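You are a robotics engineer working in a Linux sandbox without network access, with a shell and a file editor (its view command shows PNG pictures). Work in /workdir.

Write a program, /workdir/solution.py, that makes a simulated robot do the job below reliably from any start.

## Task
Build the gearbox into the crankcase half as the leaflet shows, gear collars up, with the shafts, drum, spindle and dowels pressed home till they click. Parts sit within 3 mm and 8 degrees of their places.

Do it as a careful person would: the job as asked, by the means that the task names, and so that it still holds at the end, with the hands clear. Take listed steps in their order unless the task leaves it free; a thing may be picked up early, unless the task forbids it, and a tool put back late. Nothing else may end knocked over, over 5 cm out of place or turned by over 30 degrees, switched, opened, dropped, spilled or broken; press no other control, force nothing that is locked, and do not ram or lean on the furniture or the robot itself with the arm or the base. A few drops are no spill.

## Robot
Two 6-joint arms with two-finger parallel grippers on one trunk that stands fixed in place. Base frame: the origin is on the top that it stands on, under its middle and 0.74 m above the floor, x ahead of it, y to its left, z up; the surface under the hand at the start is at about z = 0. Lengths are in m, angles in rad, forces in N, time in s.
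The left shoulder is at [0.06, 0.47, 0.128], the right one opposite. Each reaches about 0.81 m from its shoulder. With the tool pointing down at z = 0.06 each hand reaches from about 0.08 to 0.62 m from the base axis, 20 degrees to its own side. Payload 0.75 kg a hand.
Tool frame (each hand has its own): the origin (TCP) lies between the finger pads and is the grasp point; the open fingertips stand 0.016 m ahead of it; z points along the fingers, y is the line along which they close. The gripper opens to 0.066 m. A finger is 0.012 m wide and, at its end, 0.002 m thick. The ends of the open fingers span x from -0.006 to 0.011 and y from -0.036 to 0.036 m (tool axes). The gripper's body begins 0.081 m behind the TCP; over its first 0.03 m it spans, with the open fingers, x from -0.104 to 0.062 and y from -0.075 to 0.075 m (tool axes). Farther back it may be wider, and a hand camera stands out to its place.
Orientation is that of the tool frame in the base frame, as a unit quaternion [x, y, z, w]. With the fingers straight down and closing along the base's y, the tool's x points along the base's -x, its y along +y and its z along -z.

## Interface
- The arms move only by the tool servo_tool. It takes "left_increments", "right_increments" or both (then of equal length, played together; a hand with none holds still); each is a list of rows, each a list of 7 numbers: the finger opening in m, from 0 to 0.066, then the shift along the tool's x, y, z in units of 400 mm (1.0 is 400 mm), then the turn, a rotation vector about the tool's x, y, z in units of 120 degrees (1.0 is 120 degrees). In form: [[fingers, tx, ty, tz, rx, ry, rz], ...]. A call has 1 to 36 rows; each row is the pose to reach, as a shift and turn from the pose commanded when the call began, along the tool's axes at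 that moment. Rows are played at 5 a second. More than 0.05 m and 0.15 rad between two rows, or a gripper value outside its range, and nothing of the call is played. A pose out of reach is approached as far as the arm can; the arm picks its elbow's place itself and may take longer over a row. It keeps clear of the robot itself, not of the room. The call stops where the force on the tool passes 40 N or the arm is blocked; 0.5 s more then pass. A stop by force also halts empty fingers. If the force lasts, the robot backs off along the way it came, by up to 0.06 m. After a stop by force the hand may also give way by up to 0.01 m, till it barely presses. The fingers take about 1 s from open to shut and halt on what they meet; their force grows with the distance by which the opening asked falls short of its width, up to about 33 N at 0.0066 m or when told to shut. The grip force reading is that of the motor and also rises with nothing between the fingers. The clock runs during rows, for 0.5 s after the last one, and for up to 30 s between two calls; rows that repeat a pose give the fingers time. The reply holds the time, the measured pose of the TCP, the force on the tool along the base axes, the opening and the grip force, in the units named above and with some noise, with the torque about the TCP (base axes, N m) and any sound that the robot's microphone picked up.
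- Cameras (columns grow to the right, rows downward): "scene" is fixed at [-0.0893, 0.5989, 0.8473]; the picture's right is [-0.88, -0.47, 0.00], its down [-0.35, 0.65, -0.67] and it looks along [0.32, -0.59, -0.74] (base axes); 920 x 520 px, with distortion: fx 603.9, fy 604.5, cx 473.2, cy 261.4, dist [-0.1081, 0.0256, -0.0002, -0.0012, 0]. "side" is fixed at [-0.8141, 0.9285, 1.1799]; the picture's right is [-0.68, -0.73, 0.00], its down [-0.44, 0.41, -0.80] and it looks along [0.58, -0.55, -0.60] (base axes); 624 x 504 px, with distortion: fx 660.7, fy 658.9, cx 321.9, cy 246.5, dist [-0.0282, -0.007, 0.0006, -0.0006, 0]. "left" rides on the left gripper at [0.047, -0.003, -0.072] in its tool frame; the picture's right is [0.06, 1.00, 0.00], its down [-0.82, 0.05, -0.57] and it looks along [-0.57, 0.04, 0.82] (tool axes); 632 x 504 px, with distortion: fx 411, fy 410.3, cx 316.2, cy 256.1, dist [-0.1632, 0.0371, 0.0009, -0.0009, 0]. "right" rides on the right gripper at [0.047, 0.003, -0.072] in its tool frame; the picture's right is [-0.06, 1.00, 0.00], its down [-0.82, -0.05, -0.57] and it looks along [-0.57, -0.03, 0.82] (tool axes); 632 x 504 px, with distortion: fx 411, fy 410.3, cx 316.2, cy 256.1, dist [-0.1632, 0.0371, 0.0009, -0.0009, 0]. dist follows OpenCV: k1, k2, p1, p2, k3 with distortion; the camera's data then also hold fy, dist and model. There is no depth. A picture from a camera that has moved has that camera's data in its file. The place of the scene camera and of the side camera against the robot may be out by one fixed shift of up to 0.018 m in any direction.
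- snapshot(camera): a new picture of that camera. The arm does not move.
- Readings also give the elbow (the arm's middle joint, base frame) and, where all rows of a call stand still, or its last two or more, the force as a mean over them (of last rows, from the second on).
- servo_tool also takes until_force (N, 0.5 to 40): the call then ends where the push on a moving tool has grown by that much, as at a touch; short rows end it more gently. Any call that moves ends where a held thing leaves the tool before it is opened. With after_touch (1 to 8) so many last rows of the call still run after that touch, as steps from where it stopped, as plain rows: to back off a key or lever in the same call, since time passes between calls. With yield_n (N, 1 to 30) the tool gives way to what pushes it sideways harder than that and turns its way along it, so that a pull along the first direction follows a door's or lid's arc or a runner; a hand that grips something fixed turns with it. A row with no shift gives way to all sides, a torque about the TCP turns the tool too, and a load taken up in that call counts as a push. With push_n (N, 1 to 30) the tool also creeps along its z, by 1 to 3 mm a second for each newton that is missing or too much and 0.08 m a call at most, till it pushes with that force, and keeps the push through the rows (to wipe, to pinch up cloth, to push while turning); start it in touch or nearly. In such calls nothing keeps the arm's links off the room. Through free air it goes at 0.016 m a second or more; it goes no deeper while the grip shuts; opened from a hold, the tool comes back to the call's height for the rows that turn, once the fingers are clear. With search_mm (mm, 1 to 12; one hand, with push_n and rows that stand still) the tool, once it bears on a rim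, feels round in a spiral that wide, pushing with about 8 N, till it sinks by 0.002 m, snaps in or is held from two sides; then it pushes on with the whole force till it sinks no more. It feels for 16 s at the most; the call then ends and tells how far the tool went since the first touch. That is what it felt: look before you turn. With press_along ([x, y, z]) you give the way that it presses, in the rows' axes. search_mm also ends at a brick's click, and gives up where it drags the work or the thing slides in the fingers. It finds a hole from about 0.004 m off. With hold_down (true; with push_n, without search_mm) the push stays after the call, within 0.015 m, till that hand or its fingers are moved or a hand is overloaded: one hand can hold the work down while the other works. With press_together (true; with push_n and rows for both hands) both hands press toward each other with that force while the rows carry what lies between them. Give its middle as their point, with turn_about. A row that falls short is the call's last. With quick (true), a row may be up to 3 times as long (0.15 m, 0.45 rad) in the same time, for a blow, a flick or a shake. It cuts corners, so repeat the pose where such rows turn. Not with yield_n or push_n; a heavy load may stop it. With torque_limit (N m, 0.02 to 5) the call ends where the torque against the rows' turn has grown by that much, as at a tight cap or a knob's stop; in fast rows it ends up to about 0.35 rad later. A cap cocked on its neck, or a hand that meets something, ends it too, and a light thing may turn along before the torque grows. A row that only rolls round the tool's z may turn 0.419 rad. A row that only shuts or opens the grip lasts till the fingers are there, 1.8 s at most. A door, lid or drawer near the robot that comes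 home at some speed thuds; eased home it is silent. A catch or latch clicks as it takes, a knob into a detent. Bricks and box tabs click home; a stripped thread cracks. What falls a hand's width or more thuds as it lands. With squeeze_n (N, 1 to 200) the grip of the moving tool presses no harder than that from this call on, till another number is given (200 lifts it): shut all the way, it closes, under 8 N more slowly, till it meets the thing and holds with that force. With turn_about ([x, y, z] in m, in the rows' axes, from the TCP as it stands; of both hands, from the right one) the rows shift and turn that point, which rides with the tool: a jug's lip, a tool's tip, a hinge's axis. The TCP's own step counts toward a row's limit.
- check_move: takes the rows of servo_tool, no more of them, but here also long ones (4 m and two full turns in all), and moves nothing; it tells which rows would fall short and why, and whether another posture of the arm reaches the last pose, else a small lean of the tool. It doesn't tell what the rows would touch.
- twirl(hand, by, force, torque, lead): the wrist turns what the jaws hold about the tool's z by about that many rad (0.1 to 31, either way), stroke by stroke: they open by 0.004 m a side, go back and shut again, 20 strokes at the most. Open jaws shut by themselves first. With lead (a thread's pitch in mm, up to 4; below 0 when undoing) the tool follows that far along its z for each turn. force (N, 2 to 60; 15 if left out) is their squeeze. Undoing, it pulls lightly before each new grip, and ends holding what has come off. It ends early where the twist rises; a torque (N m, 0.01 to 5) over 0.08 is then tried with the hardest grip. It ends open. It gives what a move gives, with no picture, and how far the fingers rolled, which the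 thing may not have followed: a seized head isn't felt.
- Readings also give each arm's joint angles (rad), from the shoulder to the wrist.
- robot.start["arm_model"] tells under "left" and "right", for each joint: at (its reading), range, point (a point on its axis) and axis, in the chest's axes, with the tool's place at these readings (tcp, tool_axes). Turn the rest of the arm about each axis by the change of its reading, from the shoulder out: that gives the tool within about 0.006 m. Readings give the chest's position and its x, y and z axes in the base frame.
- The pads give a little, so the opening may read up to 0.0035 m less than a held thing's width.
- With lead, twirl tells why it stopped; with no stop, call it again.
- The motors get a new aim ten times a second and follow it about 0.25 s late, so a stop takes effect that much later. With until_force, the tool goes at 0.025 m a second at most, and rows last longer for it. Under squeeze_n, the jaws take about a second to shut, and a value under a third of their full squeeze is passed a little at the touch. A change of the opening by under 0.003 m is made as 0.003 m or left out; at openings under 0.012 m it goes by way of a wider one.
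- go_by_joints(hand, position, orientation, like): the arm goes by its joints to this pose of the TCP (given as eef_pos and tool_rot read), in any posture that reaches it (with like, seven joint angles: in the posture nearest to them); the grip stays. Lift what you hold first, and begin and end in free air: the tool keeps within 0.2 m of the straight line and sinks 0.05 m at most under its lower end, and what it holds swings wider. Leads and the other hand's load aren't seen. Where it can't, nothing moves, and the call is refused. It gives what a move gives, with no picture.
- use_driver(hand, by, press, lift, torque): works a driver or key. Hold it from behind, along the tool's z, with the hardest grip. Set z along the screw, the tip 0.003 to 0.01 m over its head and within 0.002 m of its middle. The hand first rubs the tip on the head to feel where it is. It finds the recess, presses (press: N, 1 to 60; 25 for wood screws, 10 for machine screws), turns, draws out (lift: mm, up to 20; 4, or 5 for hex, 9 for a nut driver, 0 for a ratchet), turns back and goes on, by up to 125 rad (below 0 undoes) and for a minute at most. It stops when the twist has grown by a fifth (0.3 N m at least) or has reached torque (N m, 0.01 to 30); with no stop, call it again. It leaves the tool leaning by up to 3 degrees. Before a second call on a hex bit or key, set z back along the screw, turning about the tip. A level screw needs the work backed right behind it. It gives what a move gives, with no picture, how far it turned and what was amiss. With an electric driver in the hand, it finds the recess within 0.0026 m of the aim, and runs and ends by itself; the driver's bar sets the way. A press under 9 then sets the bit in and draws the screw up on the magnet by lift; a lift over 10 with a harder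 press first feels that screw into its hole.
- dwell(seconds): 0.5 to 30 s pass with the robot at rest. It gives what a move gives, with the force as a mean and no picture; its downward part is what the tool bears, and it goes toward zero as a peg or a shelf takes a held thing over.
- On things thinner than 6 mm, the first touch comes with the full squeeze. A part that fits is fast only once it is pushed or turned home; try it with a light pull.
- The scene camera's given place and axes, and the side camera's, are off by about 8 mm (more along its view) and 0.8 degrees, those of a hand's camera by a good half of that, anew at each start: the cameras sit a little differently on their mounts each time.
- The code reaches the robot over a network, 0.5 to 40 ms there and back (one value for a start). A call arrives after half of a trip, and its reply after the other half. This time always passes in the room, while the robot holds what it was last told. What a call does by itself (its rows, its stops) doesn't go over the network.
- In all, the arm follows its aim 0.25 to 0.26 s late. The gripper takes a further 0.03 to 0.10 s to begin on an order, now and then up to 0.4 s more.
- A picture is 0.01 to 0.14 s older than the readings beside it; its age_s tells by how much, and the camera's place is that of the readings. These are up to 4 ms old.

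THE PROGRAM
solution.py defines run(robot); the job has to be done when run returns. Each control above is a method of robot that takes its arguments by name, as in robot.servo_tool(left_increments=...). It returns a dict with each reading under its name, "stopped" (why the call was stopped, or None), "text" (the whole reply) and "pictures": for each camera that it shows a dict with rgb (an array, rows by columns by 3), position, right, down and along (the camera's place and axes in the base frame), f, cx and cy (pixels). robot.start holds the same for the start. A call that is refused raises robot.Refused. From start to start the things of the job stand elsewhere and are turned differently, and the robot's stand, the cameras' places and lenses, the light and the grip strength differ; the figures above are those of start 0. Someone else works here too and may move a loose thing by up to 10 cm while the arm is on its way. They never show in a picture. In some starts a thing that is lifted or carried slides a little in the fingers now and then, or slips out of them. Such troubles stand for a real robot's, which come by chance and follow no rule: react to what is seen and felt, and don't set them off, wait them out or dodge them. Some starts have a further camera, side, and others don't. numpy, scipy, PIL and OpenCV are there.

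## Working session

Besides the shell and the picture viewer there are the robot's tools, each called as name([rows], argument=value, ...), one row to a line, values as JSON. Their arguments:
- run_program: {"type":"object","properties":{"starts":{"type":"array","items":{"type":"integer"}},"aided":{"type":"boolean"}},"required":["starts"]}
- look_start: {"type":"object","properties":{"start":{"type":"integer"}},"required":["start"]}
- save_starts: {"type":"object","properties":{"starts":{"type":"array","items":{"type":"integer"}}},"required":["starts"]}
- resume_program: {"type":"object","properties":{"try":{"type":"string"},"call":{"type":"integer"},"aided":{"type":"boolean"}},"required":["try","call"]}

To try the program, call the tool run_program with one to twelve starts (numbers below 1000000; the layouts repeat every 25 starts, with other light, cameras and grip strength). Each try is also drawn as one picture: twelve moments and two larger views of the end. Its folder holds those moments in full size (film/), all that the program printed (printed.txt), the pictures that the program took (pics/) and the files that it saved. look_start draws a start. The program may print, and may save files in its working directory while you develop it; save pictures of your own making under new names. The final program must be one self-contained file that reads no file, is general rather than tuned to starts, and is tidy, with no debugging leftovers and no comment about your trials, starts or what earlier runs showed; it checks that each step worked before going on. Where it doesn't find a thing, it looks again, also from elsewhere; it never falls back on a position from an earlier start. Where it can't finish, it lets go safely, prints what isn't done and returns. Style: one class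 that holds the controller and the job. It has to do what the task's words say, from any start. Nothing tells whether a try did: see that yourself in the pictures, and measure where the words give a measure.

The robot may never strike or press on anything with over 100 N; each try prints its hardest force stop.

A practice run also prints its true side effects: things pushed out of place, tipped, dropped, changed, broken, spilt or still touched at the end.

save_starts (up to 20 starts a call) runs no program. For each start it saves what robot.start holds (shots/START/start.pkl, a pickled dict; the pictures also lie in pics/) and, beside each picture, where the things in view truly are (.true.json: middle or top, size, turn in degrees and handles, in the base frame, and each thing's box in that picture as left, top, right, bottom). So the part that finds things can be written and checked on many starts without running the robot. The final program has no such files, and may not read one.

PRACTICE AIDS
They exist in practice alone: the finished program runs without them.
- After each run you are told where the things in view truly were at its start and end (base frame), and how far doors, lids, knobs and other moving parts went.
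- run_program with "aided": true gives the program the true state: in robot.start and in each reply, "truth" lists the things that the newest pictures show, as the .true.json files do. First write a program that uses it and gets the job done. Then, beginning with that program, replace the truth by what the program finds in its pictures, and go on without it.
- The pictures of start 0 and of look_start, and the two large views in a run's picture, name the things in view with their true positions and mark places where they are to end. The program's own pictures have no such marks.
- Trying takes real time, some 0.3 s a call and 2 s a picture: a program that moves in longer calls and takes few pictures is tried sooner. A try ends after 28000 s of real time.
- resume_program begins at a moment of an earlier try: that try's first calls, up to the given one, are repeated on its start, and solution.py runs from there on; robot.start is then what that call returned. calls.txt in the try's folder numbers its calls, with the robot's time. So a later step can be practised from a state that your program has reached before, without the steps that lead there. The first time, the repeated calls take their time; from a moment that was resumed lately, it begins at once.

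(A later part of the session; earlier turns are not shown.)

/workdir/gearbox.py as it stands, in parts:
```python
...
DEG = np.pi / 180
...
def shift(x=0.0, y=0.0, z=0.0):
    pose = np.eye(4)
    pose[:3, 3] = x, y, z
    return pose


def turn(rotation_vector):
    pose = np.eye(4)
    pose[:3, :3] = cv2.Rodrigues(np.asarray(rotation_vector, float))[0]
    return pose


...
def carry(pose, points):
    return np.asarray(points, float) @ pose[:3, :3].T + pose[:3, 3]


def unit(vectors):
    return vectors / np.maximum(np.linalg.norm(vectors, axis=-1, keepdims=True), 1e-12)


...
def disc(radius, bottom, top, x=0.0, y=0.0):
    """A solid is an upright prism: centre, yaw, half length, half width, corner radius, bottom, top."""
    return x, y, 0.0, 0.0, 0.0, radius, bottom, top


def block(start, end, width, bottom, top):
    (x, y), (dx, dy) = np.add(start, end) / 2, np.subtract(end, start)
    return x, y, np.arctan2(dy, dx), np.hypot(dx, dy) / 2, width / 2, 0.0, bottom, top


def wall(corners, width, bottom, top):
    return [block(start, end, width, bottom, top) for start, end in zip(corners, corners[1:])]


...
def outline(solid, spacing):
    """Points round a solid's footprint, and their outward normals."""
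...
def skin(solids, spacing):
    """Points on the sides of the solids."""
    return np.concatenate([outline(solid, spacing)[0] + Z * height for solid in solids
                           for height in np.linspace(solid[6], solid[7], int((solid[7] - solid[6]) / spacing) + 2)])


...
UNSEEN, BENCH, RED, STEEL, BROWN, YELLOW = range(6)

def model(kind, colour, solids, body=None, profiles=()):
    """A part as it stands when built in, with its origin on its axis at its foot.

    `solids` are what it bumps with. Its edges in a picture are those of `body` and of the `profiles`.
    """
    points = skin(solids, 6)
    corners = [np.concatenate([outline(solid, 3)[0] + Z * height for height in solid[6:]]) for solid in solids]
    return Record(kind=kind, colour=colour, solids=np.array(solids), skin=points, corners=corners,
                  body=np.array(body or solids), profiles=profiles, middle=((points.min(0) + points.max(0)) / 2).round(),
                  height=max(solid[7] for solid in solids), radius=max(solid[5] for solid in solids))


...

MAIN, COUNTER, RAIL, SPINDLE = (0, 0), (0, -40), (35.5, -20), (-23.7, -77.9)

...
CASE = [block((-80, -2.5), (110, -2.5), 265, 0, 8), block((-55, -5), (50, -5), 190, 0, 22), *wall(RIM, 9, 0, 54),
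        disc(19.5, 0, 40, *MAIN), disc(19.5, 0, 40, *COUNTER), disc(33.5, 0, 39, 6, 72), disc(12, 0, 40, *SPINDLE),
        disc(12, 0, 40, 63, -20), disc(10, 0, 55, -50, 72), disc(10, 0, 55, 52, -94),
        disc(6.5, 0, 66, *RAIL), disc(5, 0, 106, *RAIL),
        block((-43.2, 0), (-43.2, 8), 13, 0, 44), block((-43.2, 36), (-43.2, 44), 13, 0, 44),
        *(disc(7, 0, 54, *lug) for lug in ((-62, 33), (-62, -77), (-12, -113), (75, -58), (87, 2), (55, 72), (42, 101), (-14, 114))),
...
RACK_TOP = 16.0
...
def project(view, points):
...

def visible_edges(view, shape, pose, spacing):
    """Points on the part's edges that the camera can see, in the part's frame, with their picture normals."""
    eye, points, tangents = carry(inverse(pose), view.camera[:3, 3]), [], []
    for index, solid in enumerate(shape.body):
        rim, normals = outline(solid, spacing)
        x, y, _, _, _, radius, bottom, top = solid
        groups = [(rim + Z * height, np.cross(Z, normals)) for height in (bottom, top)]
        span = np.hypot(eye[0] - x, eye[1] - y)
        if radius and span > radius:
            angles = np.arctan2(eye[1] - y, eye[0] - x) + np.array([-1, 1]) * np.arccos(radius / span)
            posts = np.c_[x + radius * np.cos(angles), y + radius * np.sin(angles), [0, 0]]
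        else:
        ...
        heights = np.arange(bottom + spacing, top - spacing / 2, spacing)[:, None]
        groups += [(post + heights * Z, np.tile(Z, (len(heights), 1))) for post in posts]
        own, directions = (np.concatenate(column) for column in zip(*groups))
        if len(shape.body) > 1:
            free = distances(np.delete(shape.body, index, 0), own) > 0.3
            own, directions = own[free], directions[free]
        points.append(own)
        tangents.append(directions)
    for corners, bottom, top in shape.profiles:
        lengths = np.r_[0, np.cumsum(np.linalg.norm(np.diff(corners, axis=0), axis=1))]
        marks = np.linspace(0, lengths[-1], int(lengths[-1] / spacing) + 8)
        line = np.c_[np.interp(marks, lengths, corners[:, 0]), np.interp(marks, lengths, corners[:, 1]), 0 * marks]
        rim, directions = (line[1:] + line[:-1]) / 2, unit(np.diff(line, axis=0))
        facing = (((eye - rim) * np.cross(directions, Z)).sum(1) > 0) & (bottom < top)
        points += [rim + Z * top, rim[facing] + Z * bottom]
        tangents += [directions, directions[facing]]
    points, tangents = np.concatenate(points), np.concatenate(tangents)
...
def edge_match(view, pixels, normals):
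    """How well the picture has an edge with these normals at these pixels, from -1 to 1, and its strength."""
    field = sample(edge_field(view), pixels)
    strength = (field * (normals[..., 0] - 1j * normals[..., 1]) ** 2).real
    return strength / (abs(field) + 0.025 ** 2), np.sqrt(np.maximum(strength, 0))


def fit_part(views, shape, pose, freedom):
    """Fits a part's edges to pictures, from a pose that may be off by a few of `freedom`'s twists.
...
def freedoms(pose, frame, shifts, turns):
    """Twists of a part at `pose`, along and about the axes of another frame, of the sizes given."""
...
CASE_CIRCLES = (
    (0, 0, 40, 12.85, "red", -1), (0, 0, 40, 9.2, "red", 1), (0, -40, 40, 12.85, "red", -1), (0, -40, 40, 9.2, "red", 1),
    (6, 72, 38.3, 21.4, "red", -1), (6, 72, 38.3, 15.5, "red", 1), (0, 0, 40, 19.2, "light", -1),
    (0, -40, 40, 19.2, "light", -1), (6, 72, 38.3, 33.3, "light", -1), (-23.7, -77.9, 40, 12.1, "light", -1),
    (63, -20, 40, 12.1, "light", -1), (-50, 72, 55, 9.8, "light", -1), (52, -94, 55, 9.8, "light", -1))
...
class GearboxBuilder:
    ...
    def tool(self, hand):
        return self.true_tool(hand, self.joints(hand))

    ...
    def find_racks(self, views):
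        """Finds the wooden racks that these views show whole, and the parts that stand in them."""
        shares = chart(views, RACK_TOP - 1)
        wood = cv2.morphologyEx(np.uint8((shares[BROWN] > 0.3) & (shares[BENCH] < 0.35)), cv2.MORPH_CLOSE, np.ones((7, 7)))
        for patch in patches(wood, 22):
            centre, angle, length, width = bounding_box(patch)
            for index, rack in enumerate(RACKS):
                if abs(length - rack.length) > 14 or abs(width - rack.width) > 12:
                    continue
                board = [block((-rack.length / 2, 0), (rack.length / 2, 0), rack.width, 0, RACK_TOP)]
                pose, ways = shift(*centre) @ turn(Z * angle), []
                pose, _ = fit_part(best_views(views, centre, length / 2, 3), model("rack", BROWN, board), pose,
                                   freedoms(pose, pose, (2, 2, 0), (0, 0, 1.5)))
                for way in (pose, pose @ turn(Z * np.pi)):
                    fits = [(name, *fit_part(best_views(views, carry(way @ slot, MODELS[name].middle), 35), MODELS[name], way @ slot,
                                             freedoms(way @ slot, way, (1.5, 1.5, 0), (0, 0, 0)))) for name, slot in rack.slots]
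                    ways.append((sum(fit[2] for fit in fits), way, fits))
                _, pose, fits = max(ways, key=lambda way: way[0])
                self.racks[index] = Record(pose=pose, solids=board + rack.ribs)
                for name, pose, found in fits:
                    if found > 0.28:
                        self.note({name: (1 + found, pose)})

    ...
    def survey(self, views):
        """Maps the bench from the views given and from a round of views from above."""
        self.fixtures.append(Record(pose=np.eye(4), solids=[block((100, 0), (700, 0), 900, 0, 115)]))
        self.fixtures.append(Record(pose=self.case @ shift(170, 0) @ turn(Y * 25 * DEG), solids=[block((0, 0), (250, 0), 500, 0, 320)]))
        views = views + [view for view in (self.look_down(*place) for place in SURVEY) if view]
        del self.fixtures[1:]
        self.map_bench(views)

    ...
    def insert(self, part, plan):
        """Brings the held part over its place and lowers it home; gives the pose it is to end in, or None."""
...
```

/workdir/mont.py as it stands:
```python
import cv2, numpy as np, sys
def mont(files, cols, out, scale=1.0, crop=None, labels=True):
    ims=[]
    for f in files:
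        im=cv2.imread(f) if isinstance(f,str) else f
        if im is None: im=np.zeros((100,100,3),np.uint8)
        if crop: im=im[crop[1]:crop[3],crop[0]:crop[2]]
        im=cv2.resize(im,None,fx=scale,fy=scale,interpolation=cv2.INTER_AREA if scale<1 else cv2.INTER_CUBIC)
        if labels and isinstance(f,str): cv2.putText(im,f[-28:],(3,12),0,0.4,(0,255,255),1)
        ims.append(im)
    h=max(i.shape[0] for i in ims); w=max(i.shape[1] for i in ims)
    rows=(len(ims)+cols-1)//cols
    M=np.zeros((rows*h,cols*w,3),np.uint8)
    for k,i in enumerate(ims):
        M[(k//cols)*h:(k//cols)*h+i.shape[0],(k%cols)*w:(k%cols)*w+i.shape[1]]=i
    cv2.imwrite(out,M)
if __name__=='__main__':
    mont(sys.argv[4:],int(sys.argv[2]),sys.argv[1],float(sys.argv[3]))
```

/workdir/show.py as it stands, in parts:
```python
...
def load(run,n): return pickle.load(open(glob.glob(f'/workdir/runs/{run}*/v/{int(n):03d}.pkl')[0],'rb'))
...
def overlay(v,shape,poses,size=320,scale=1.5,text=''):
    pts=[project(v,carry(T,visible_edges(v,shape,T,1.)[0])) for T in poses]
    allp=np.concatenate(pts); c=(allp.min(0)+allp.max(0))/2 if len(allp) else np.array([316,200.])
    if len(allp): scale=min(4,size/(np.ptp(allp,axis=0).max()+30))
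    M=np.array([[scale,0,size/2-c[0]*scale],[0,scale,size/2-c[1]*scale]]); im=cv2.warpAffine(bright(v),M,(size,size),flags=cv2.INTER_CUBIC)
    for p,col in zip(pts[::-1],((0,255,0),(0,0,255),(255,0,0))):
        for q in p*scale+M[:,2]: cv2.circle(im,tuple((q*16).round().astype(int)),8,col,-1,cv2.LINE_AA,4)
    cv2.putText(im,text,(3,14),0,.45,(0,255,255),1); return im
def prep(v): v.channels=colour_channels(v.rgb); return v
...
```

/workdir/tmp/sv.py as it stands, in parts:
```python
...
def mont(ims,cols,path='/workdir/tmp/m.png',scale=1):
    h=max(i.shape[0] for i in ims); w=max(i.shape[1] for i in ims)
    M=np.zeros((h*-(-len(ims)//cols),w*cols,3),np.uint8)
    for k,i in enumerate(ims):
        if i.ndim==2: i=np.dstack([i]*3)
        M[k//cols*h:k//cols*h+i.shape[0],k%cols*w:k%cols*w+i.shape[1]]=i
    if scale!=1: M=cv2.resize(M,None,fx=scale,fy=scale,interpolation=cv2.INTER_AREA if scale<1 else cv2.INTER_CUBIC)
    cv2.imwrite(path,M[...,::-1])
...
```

View /workdir/tmp/m.png

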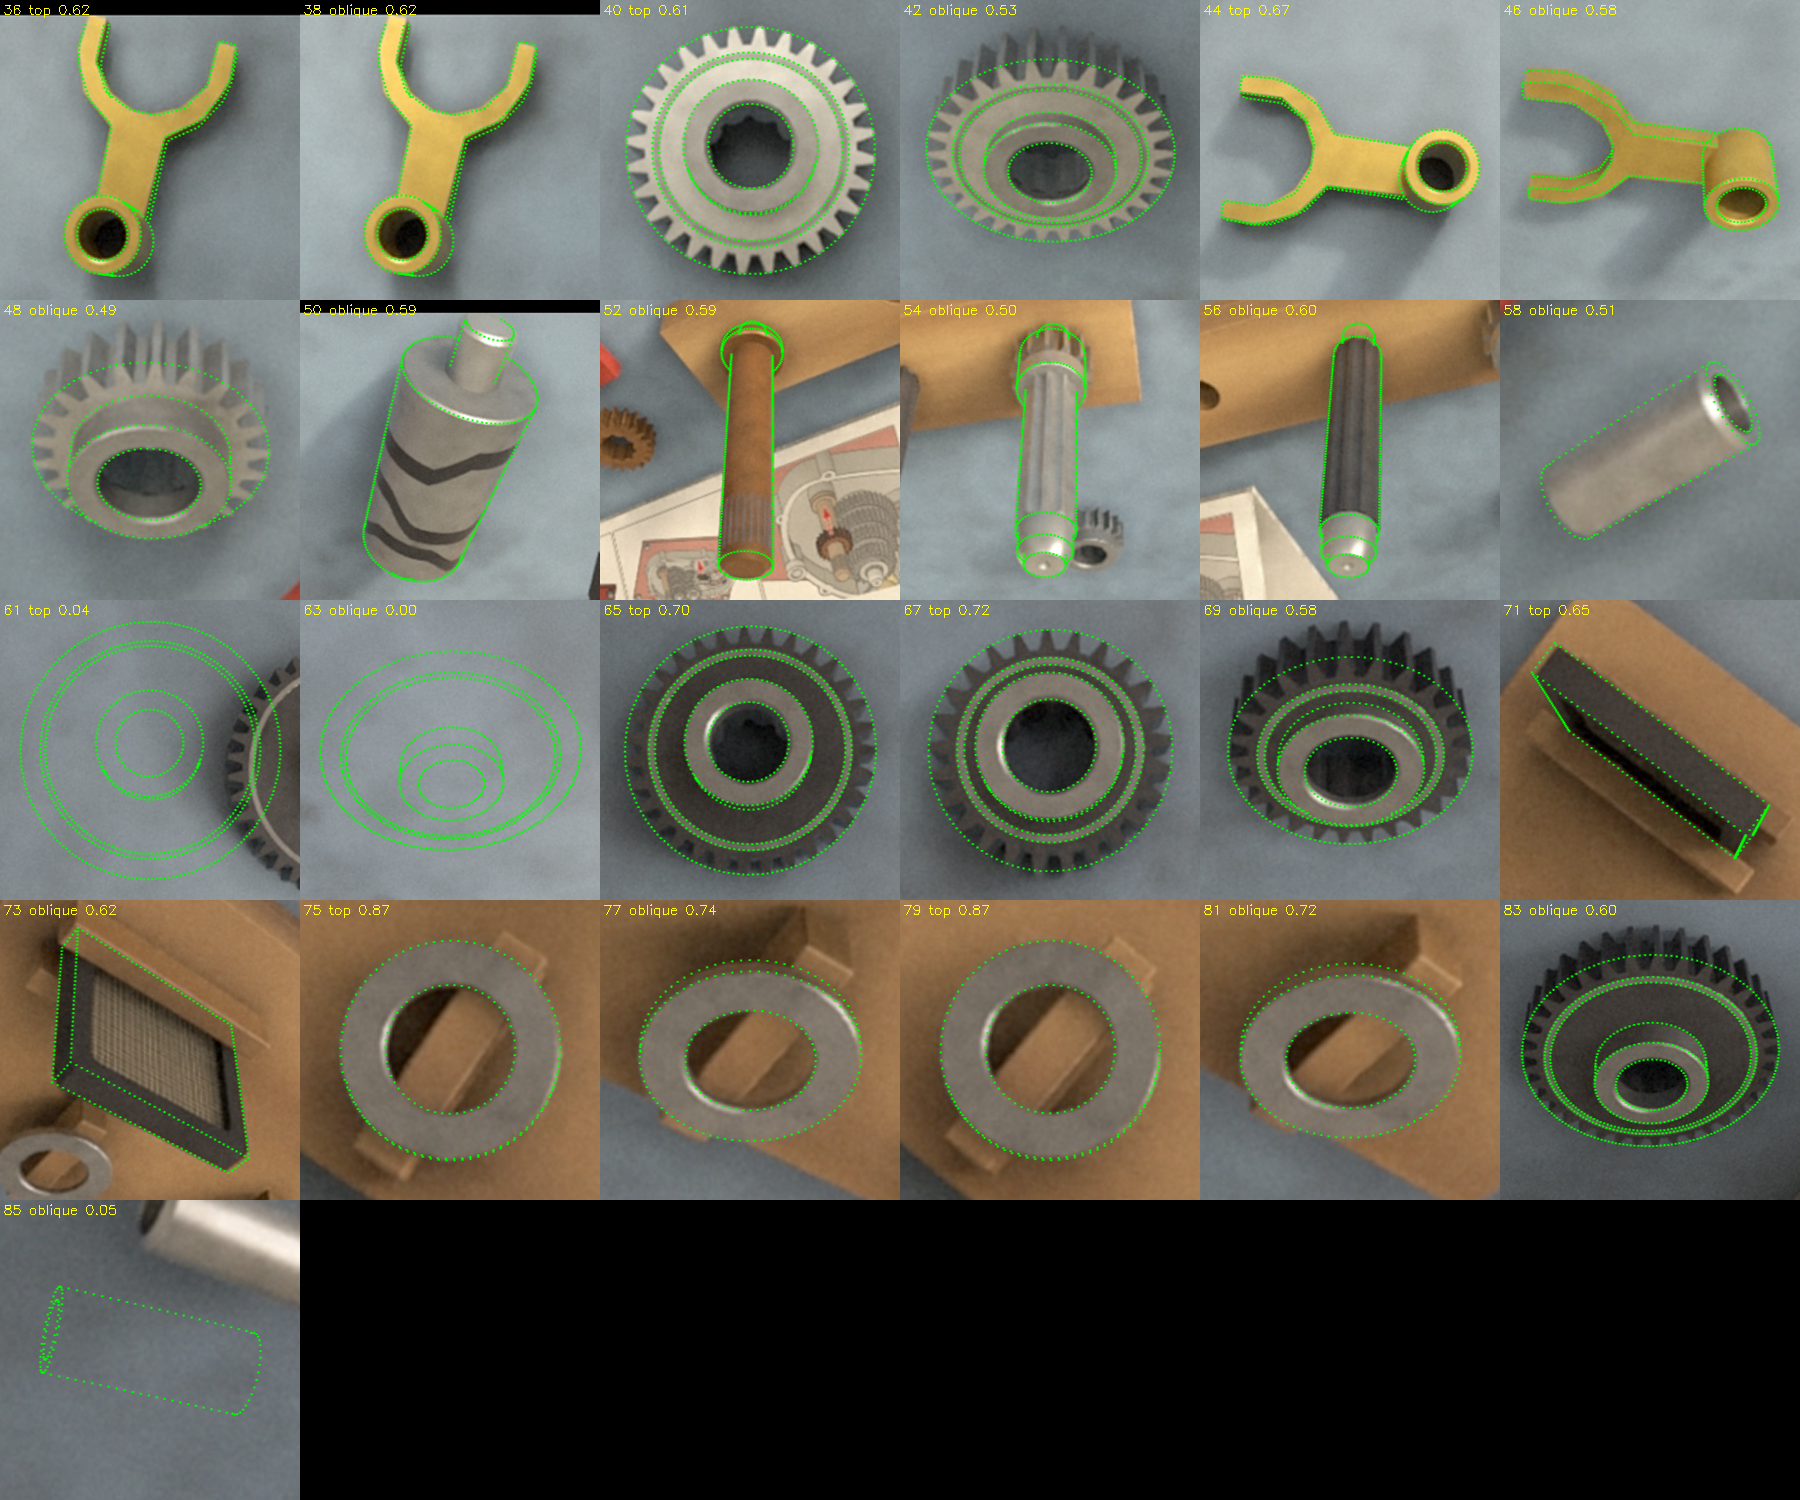

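```bash
cd /workdir; cp gearbox.py tmp/gearbox_v3.py; python3 - <<'E'
s=open('gearbox.py').read()
a=s.index('def model(kind'); b=s.index('MAIN, COUNTER, RAIL')
s=s[:a]+'''def model(kind, colour, solids, profiles=(), body=None):
    """A part as it stands when built in, with its origin on its axis at its foot.

    `solids` are what it bumps with. In a picture it shows its `profiles` and the upright edges of its `body`.
    """
    points = skin(solids, 6)
    corners = [np.concatenate([outline(solid, 3)[0] + Z * height for height in solid[6:]]) for solid in solids]
    return Record(kind=kind, colour=colour, solids=np.array(solids), skin=points, corners=corners,
                  body=np.array(body or solids), profiles=profiles, middle=((points.min(0) + points.max(0)) / 2).round(),
                  height=max(solid[7] for solid in solids), radius=max(solid[5] for solid in solids))


def rings(*circles, centre=(0, 0)):
    """Profiles for radii and heights. A profile is a closed line of corners, anticlockwise, with its bottom and top."""
    angles = np.linspace(0, 2 * np.pi, 41)
    return [(centre + radius * np.c_[np.cos(angles), np.sin(angles)], height, height) for radius, height in circles]


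def rectangle(length, width, bottom, top):
    return np.array([(1, 1), (-1, 1), (-1, -1), (1, -1), (1, 1)]) * [length / 2, width / 2], bottom, top


def gear(diameter, height):
    radius, collar = diameter / 2, disc(12, 10, height)
    grooves = [(radius - inset, 10) for inset in (3.0, 4.2) if radius > 17]
    return model("gear", STEEL, [disc(radius, 0, 10), collar],
                 rings((7.6, height), (12, height), (12, 10), (radius + 1.8, 10), *grooves), [collar])


def shaft(colour, solids, circles):
    return model("shaft", colour, [disc(5, 0, 11.5), *solids], rings((4.6, 0), *circles))


PRONG = [(47, 14.7), (39, 14.7), (30.5, 11), (25.5, 3)]
FORK_SIDE = np.array([(28.7, 3), (31.5, 9), (38, 12.7), (47.8, 12.8), (47.8, 16.8), (40.5, 17.2), (36, 16.3),
                      (29, 12.2), (24.5, 6), (6, 6)])
FORK_PROFILE = np.r_[FORK_SIDE[::-1] * [1, -1], FORK_SIDE], 0, 4
SHAFT_TIP = [disc(6.7, 78, 85), disc(5.6, 86.5, 89)]
MODELS = {
    "mainshaft": shaft(STEEL, [disc(10.1, 11.5, 27.5), disc(7.3, 27.5, 78), *SHAFT_TIP],
                       [(10.1, 21.5), (10.1, 27.5), (6.7, 78), (5, 89)]),
    "countershaft": shaft(STEEL, [disc(7.3, 11.5, 78), *SHAFT_TIP], [(7.2, 11.5), (6.7, 78), (5, 89)]),
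    "kick spindle": shaft(BROWN, [disc(11, 10, 13), disc(7.4, 13, 103)], [(11, 10), (11, 13), (7.4, 13), (7.2, 103)]),
    "largest countershaft gear": gear(58, 16),
    "large countershaft gear": gear(52, 16),
    "small countershaft gear": gear(46, 16),
    "smallest countershaft gear": gear(37, 13),
    "small mainshaft gear": gear(26, 16),
    "medium mainshaft gear": gear(32, 16),
    "large mainshaft gear": gear(42, 13),
    "kick pinion": model("gear", BROWN, [disc(14.5, 0, 10)], rings((7.6, 10), (12.6, 10), (16.3, 10)), [disc(12.6, 0, 10)]),
    "shift fork": model("fork", YELLOW, [disc(8, 0, 16), block((5, 0), (27, 0), 11.5, 0, 4), *wall(PRONG, 4.3, 0, 4),
                                           *wall(np.multiply(PRONG, [1, -1]), 4.3, 0, 4)],
                        [*rings((5.3, 16), (8, 16), (8, 0)), FORK_PROFILE], [disc(8, 0, 16)]),
    "thrust washer": model("washer", STEEL, [disc(13, 0, 2)], rings((7.7, 2), (13, 2), (13, 0))),
    "shift drum": model("drum", STEEL, [disc(5, 0, 12), disc(15, 12, 68), disc(6, 68, 80)],
                        rings((4.7, 0), (5, 12), (15, 12), (15, 68), (6, 68), (5.7, 80))),
    "oil strainer": model("strainer", STEEL, [block((-18, 0), (18, 0), 5, 0, 34)], [rectangle(36, 5, 0, 34)]),
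    "case dowel": model("dowel", STEEL, [disc(5, 0, 24)], rings((3.5, 0), (4.7, 0), (3.5, 24), (4.7, 24)))}

'''+s[b:]
a=s.index('    for index, solid in enumerate(shape.body):'); b=s.index('    for corners, bottom, top in shape.profiles:')
s=s[:a]+'''    for solid in shape.body:
        x, y, _, _, _, radius, bottom, top = solid
        if radius:
            tangent = np.arccos(min(1.0, radius / np.hypot(eye[0] - x, eye[1] - y)))
            angles = np.arctan2(eye[1] - y, eye[0] - x) + np.array([-tangent, tangent])
            posts = np.c_[x + radius * np.cos(angles), y + radius * np.sin(angles), [0, 0]]
        else:
            posts = outline(solid, np.inf)[0]
        heights = np.arange(bottom + spacing, top - spacing / 2, spacing)[:, None] if top - bottom > 2.5 else np.zeros((0, 1))
        points += [post + heights * Z for post in posts]
        tangents += [np.tile(Z, (len(posts) * len(heights), 1))]
'''+s[b:]
s=s.replace('model("rack", BROWN, board), pose,','shape, pose,')
s=s.replace('''                pose, ways = shift(*centre) @ turn(Z * angle), []
''','''                shape = model("rack", BROWN, board, [rectangle(rack.length, rack.width, 0, RACK_TOP)])
                pose, ways = shift(*centre) @ turn(Z * angle), []
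''')
open('gearbox.py','w').write(s)
E
cat > tmp/hf.py <<'E'
import sys,re; sys.path.insert(0,'/workdir')
from show import *
np.set_printoptions(precision=1,suppress=True)
CM=model('case',STEEL,CASE,sum([rings((r,z),centre=(x,y)) for x,y,z,r,_,_ in CASE_CIRCLES],[])+rings((5.3,40))+rings((5.3,40),centre=COUNTER),[disc(1,0,1)])
ims=[]
for run in sys.argv[1:]:
    case=pickle.load(open(f'/workdir/runs/{run}/ck00.pkl','rb'))[2]['case']; true=np.array([round(case[0,3]/25)*25,round(case[1,3]/5)*5,0])
    for l in open(f'/workdir/runs/{run}/log.txt'):
        m=re.match(r'\[(\d+).*held moved.*truth-fit \[(.*?)\] tilt (\d+)',l)
        if not m: continue
        v=prep(load(run,m[1])); M=MODELS[v.name]; tc=carry(v.fitted,Z*M.height/2)+np.array(m[2].split(),float)
        if np.linalg.norm(v.tool[:2,3]-case[:2,3])>90: continue
        P,f=fit_part([v],CM,case,freedoms(case,v.tool,(1.5,1.5,1.5),(.2,.2,.3))); c=P[:3,3]; out=[]
        for E in (v.edges,v.steady):
            v.edges=E; T,f=fit_part([v],M,v.expect,freedoms(v.expect,v.tool@shift(z=10),(1.2,.4,1.2),(.5,3,.5)))
            out+=[(tc-true)-(carry(T,Z*M.height/2)-c),'tilt %.1f found %.2f |'%(np.arccos(T[2,2])/DEG,f)]
        print(run,m[1],v.name[:8],'true tilt',m[3],*out); ims.append(overlay(v,M,[T],size=380,text=m[1]))
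mont(ims[:15:2],4,'/workdir/tmp/m.png')
E
python3 tmp/hf.py 023_start3 023_start7 023_start15
```

```text
023_start3 79 mainshaf true tilt 1 [0.1 1.  0.5] tilt 2.0 found 0.43 | [-0.2  1.5  0.5] tilt 1.5 found 0.43 |
023_start3 81 mainshaf true tilt 0 [-0.2  0.7 -0.1] tilt 0.9 found 0.47 | [-0.2  0.8 -0.1] tilt 0.9 found 0.51 |
023_start7 125 mainshaf true tilt 0 [-0.4  0.2  0.1] tilt 1.0 found 0.46 | [-0.4  0.2  0.1] tilt 0.7 found 0.49 |
023_start7 127 mainshaf true tilt 0 [-0.6  0.1 -0. ] tilt 0.4 found 0.53 | [-0.6  0.1 -0. ] tilt 0.4 found 0.57 |
023_start7 164 counters true tilt 1 [-0.6 -0.3  0. ] tilt 0.2 found 0.63 | [-0.8 -0.3  0.1] tilt 0.1 found 0.63 |
023_start7 166 counters true tilt 2 [-0.2  0.1 -0.1] tilt 0.7 found 0.61 | [-0.6  0.2 -0.1] tilt 0.3 found 0.66 |
023_start7 201 largest  true tilt 0 [0.3 0.4 0.1] tilt 0.4 found 0.66 | [0.3 0.4 0. ] tilt 0.4 found 0.66 |
023_start7 203 largest  true tilt 0 [ 0.3 -0.   0. ] tilt 0.2 found 0.66 | [ 0.3 -0.   0. ] tilt 0.2 found 0.67 |
023_start15 76 mainshaf true tilt 0 [ 0.   0.6 -0.8] tilt 0.1 found 0.40 | [-0.   0.7 -0.7] tilt 0.3 found 0.44 |
023_start15 78 mainshaf true tilt 0 [-0.2  0.2  0.2] tilt 0.3 found 0.41 | [-0.2  0.3  0.2] tilt 0.4 found 0.49 |
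023_start15 86 mainshaf true tilt 5 [-0.3  0.6 -0.5] tilt 4.3 found 0.42 | [-0.4  0.6 -0.2] tilt 0.8 found 0.41 |
023_start15 99 mainshaf true tilt 3 [-0.1  0.2  0.3] tilt 3.0 found 0.41 | [-0.1  0.2  0.3] tilt 3.5 found 0.38 |
023_start15 111 mainshaf true tilt 4 [-0.8  0.7 -0.2] tilt 3.7 found 0.43 | [-0.8  0.7 -0.2] tilt 4.0 found 0.44 |
023_start15 119 mainshaf true tilt 5 [ 1.1 -3.8 -1. ] tilt 8.0 found 0.30 | [-0.7 -1.8 -0.8] tilt 1.1 found 0.28 |
023_start15 131 mainshaf true tilt 3 [-0.7  0.1 -0.2] tilt 2.0 found 0.38 | [ 0.  -1.1 -1.3] tilt 1.2 found 0.33 |
```

```bash
cd /workdir; sed -i "s/^CM=.*/CM=model('case',STEEL,CASE,sum([rings((r,z),centre=(x,y)) for x,y,z,r,_,_ in CASE_CIRCLES],[])+rings((5.3,40))+rings((5.3,40),centre=COUNTER),[disc(1,0,1)])/" tmp/side.py; cat > tmp/circ.py <<'E'
import sys; sys.path.insert(0,'/workdir'); sys.path.insert(0,'/workdir/tmp')
from side import *
from scipy.optimize import minimize
VT=[]
for run in ('023_start7','023_start3','023_start15','022_start6'):
    views,case,_,_=pickle.load(open(f'/workdir/runs/{run}/survey.pkl','rb'))
    for v in views[:16:1]:
        prep(v); P,f=fit_part([v],CM,case,freedoms(case,v.tool,(1,1,1),(.1,.1,.1)))
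        if f>.45: VT.append((v,P))
print(len(VT))
a=np.linspace(0,2*np.pi,36,endpoint=False); sp=np.c_[np.cos(a),np.sin(a),0*a]
def score(p):
    x,y,z,r=p; out=[]
    for v,T in VT:
        P=np.array([x,y,z])+r*sp; px=project(v,carry(T,P)); al=unit(project(v,carry(T,P+.1*np.cross(Z,sp)))-px)
        m,s=edge_match(v,px,np.c_[al[:,1],-al[:,0]]); out.append((s*m).mean())
    return np.mean(out)
for nm,p in dict(main=(0,0,40,5.3),ctr=(0,-40,40,5.3),sp=(-23.7,-77.9,40,5.5),spo=(-23.7,-77.9,40,12),dr=(63,-20,40,5.5),dro=(63,-20,40,12),d1=(-50,72,55,5.5),d1o=(-50,72,55,9.8),d2=(52,-94,55,5.5),d2o=(52,-94,55,9.8),rail=(35.5,-20,106,4.2),sh=(35.5,-20,66,6.5),
    **{'lug%d'%i:(*l,54,2.8) for i,l in enumerate(((-62, 33), (-62, -77), (-12, -113), (75, -58), (87, 2), (55, 72), (42, 101), (-14, 114)))}).items():
    p=np.array(p,float)
    if nm[:3]=='lug': p=max((p+[dx,dy,0,0] for dx in range(-4,5,2) for dy in range(-4,5,2)),key=score)
    r=minimize(lambda q:-score(q),p,method='Nelder-Mead',options=dict(initial_simplex=np.r_[[p],p+np.eye(4)*.6],xatol=.05,fatol=1e-3,maxfev=120)); print(nm,r.x,'%.3f'%-r.fun)
E
python3 tmp/circ.py
```

```text
64
main [-0.1  0.  39.7  5.7] 0.429
ctr [ -0.1 -40.   39.8   5.7] 0.424
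sp [-23.6 -77.7  39.6   5.9] 0.282
spo [-23.6 -77.8  40.1  12. ] 0.120
dr [ 62.9 -19.9  39.6   5.8] 0.260
dro [ 63.  -20.1  40.3  12. ] 0.111
d1 [-50.1  72.   54.6   4.8] 0.257
d1o [-50.   71.9  55.    9.7] 0.165
d2 [ 51.9 -93.9  54.6   4.8] 0.222
d2o [ 52.  -94.   55.    9.7] 0.146
rail [ 35.8 -20.1 106.4   5. ] 0.129
sh [ 35.8 -19.9  65.4   7. ] 0.073
lug0 [-57.7  37.3  53.9   2.4] 0.045
lug1 [-62.5 -79.7  53.2   2.1] 0.047
lug2 [  -9.6 -118.8   46.4    1. ] 0.111
lug3 [ 79.1 -62.   53.1   2.3] 0.047
lug4 [90.2  1.8 52.2  1.8] 0.085
lug5 [58.9 74.  46.4  7.1] 0.161
lug6 [ 44.9 100.7  52.7   2. ] 0.058
lug7 [-11.  112.9  53.4   1.7] 0.036
```

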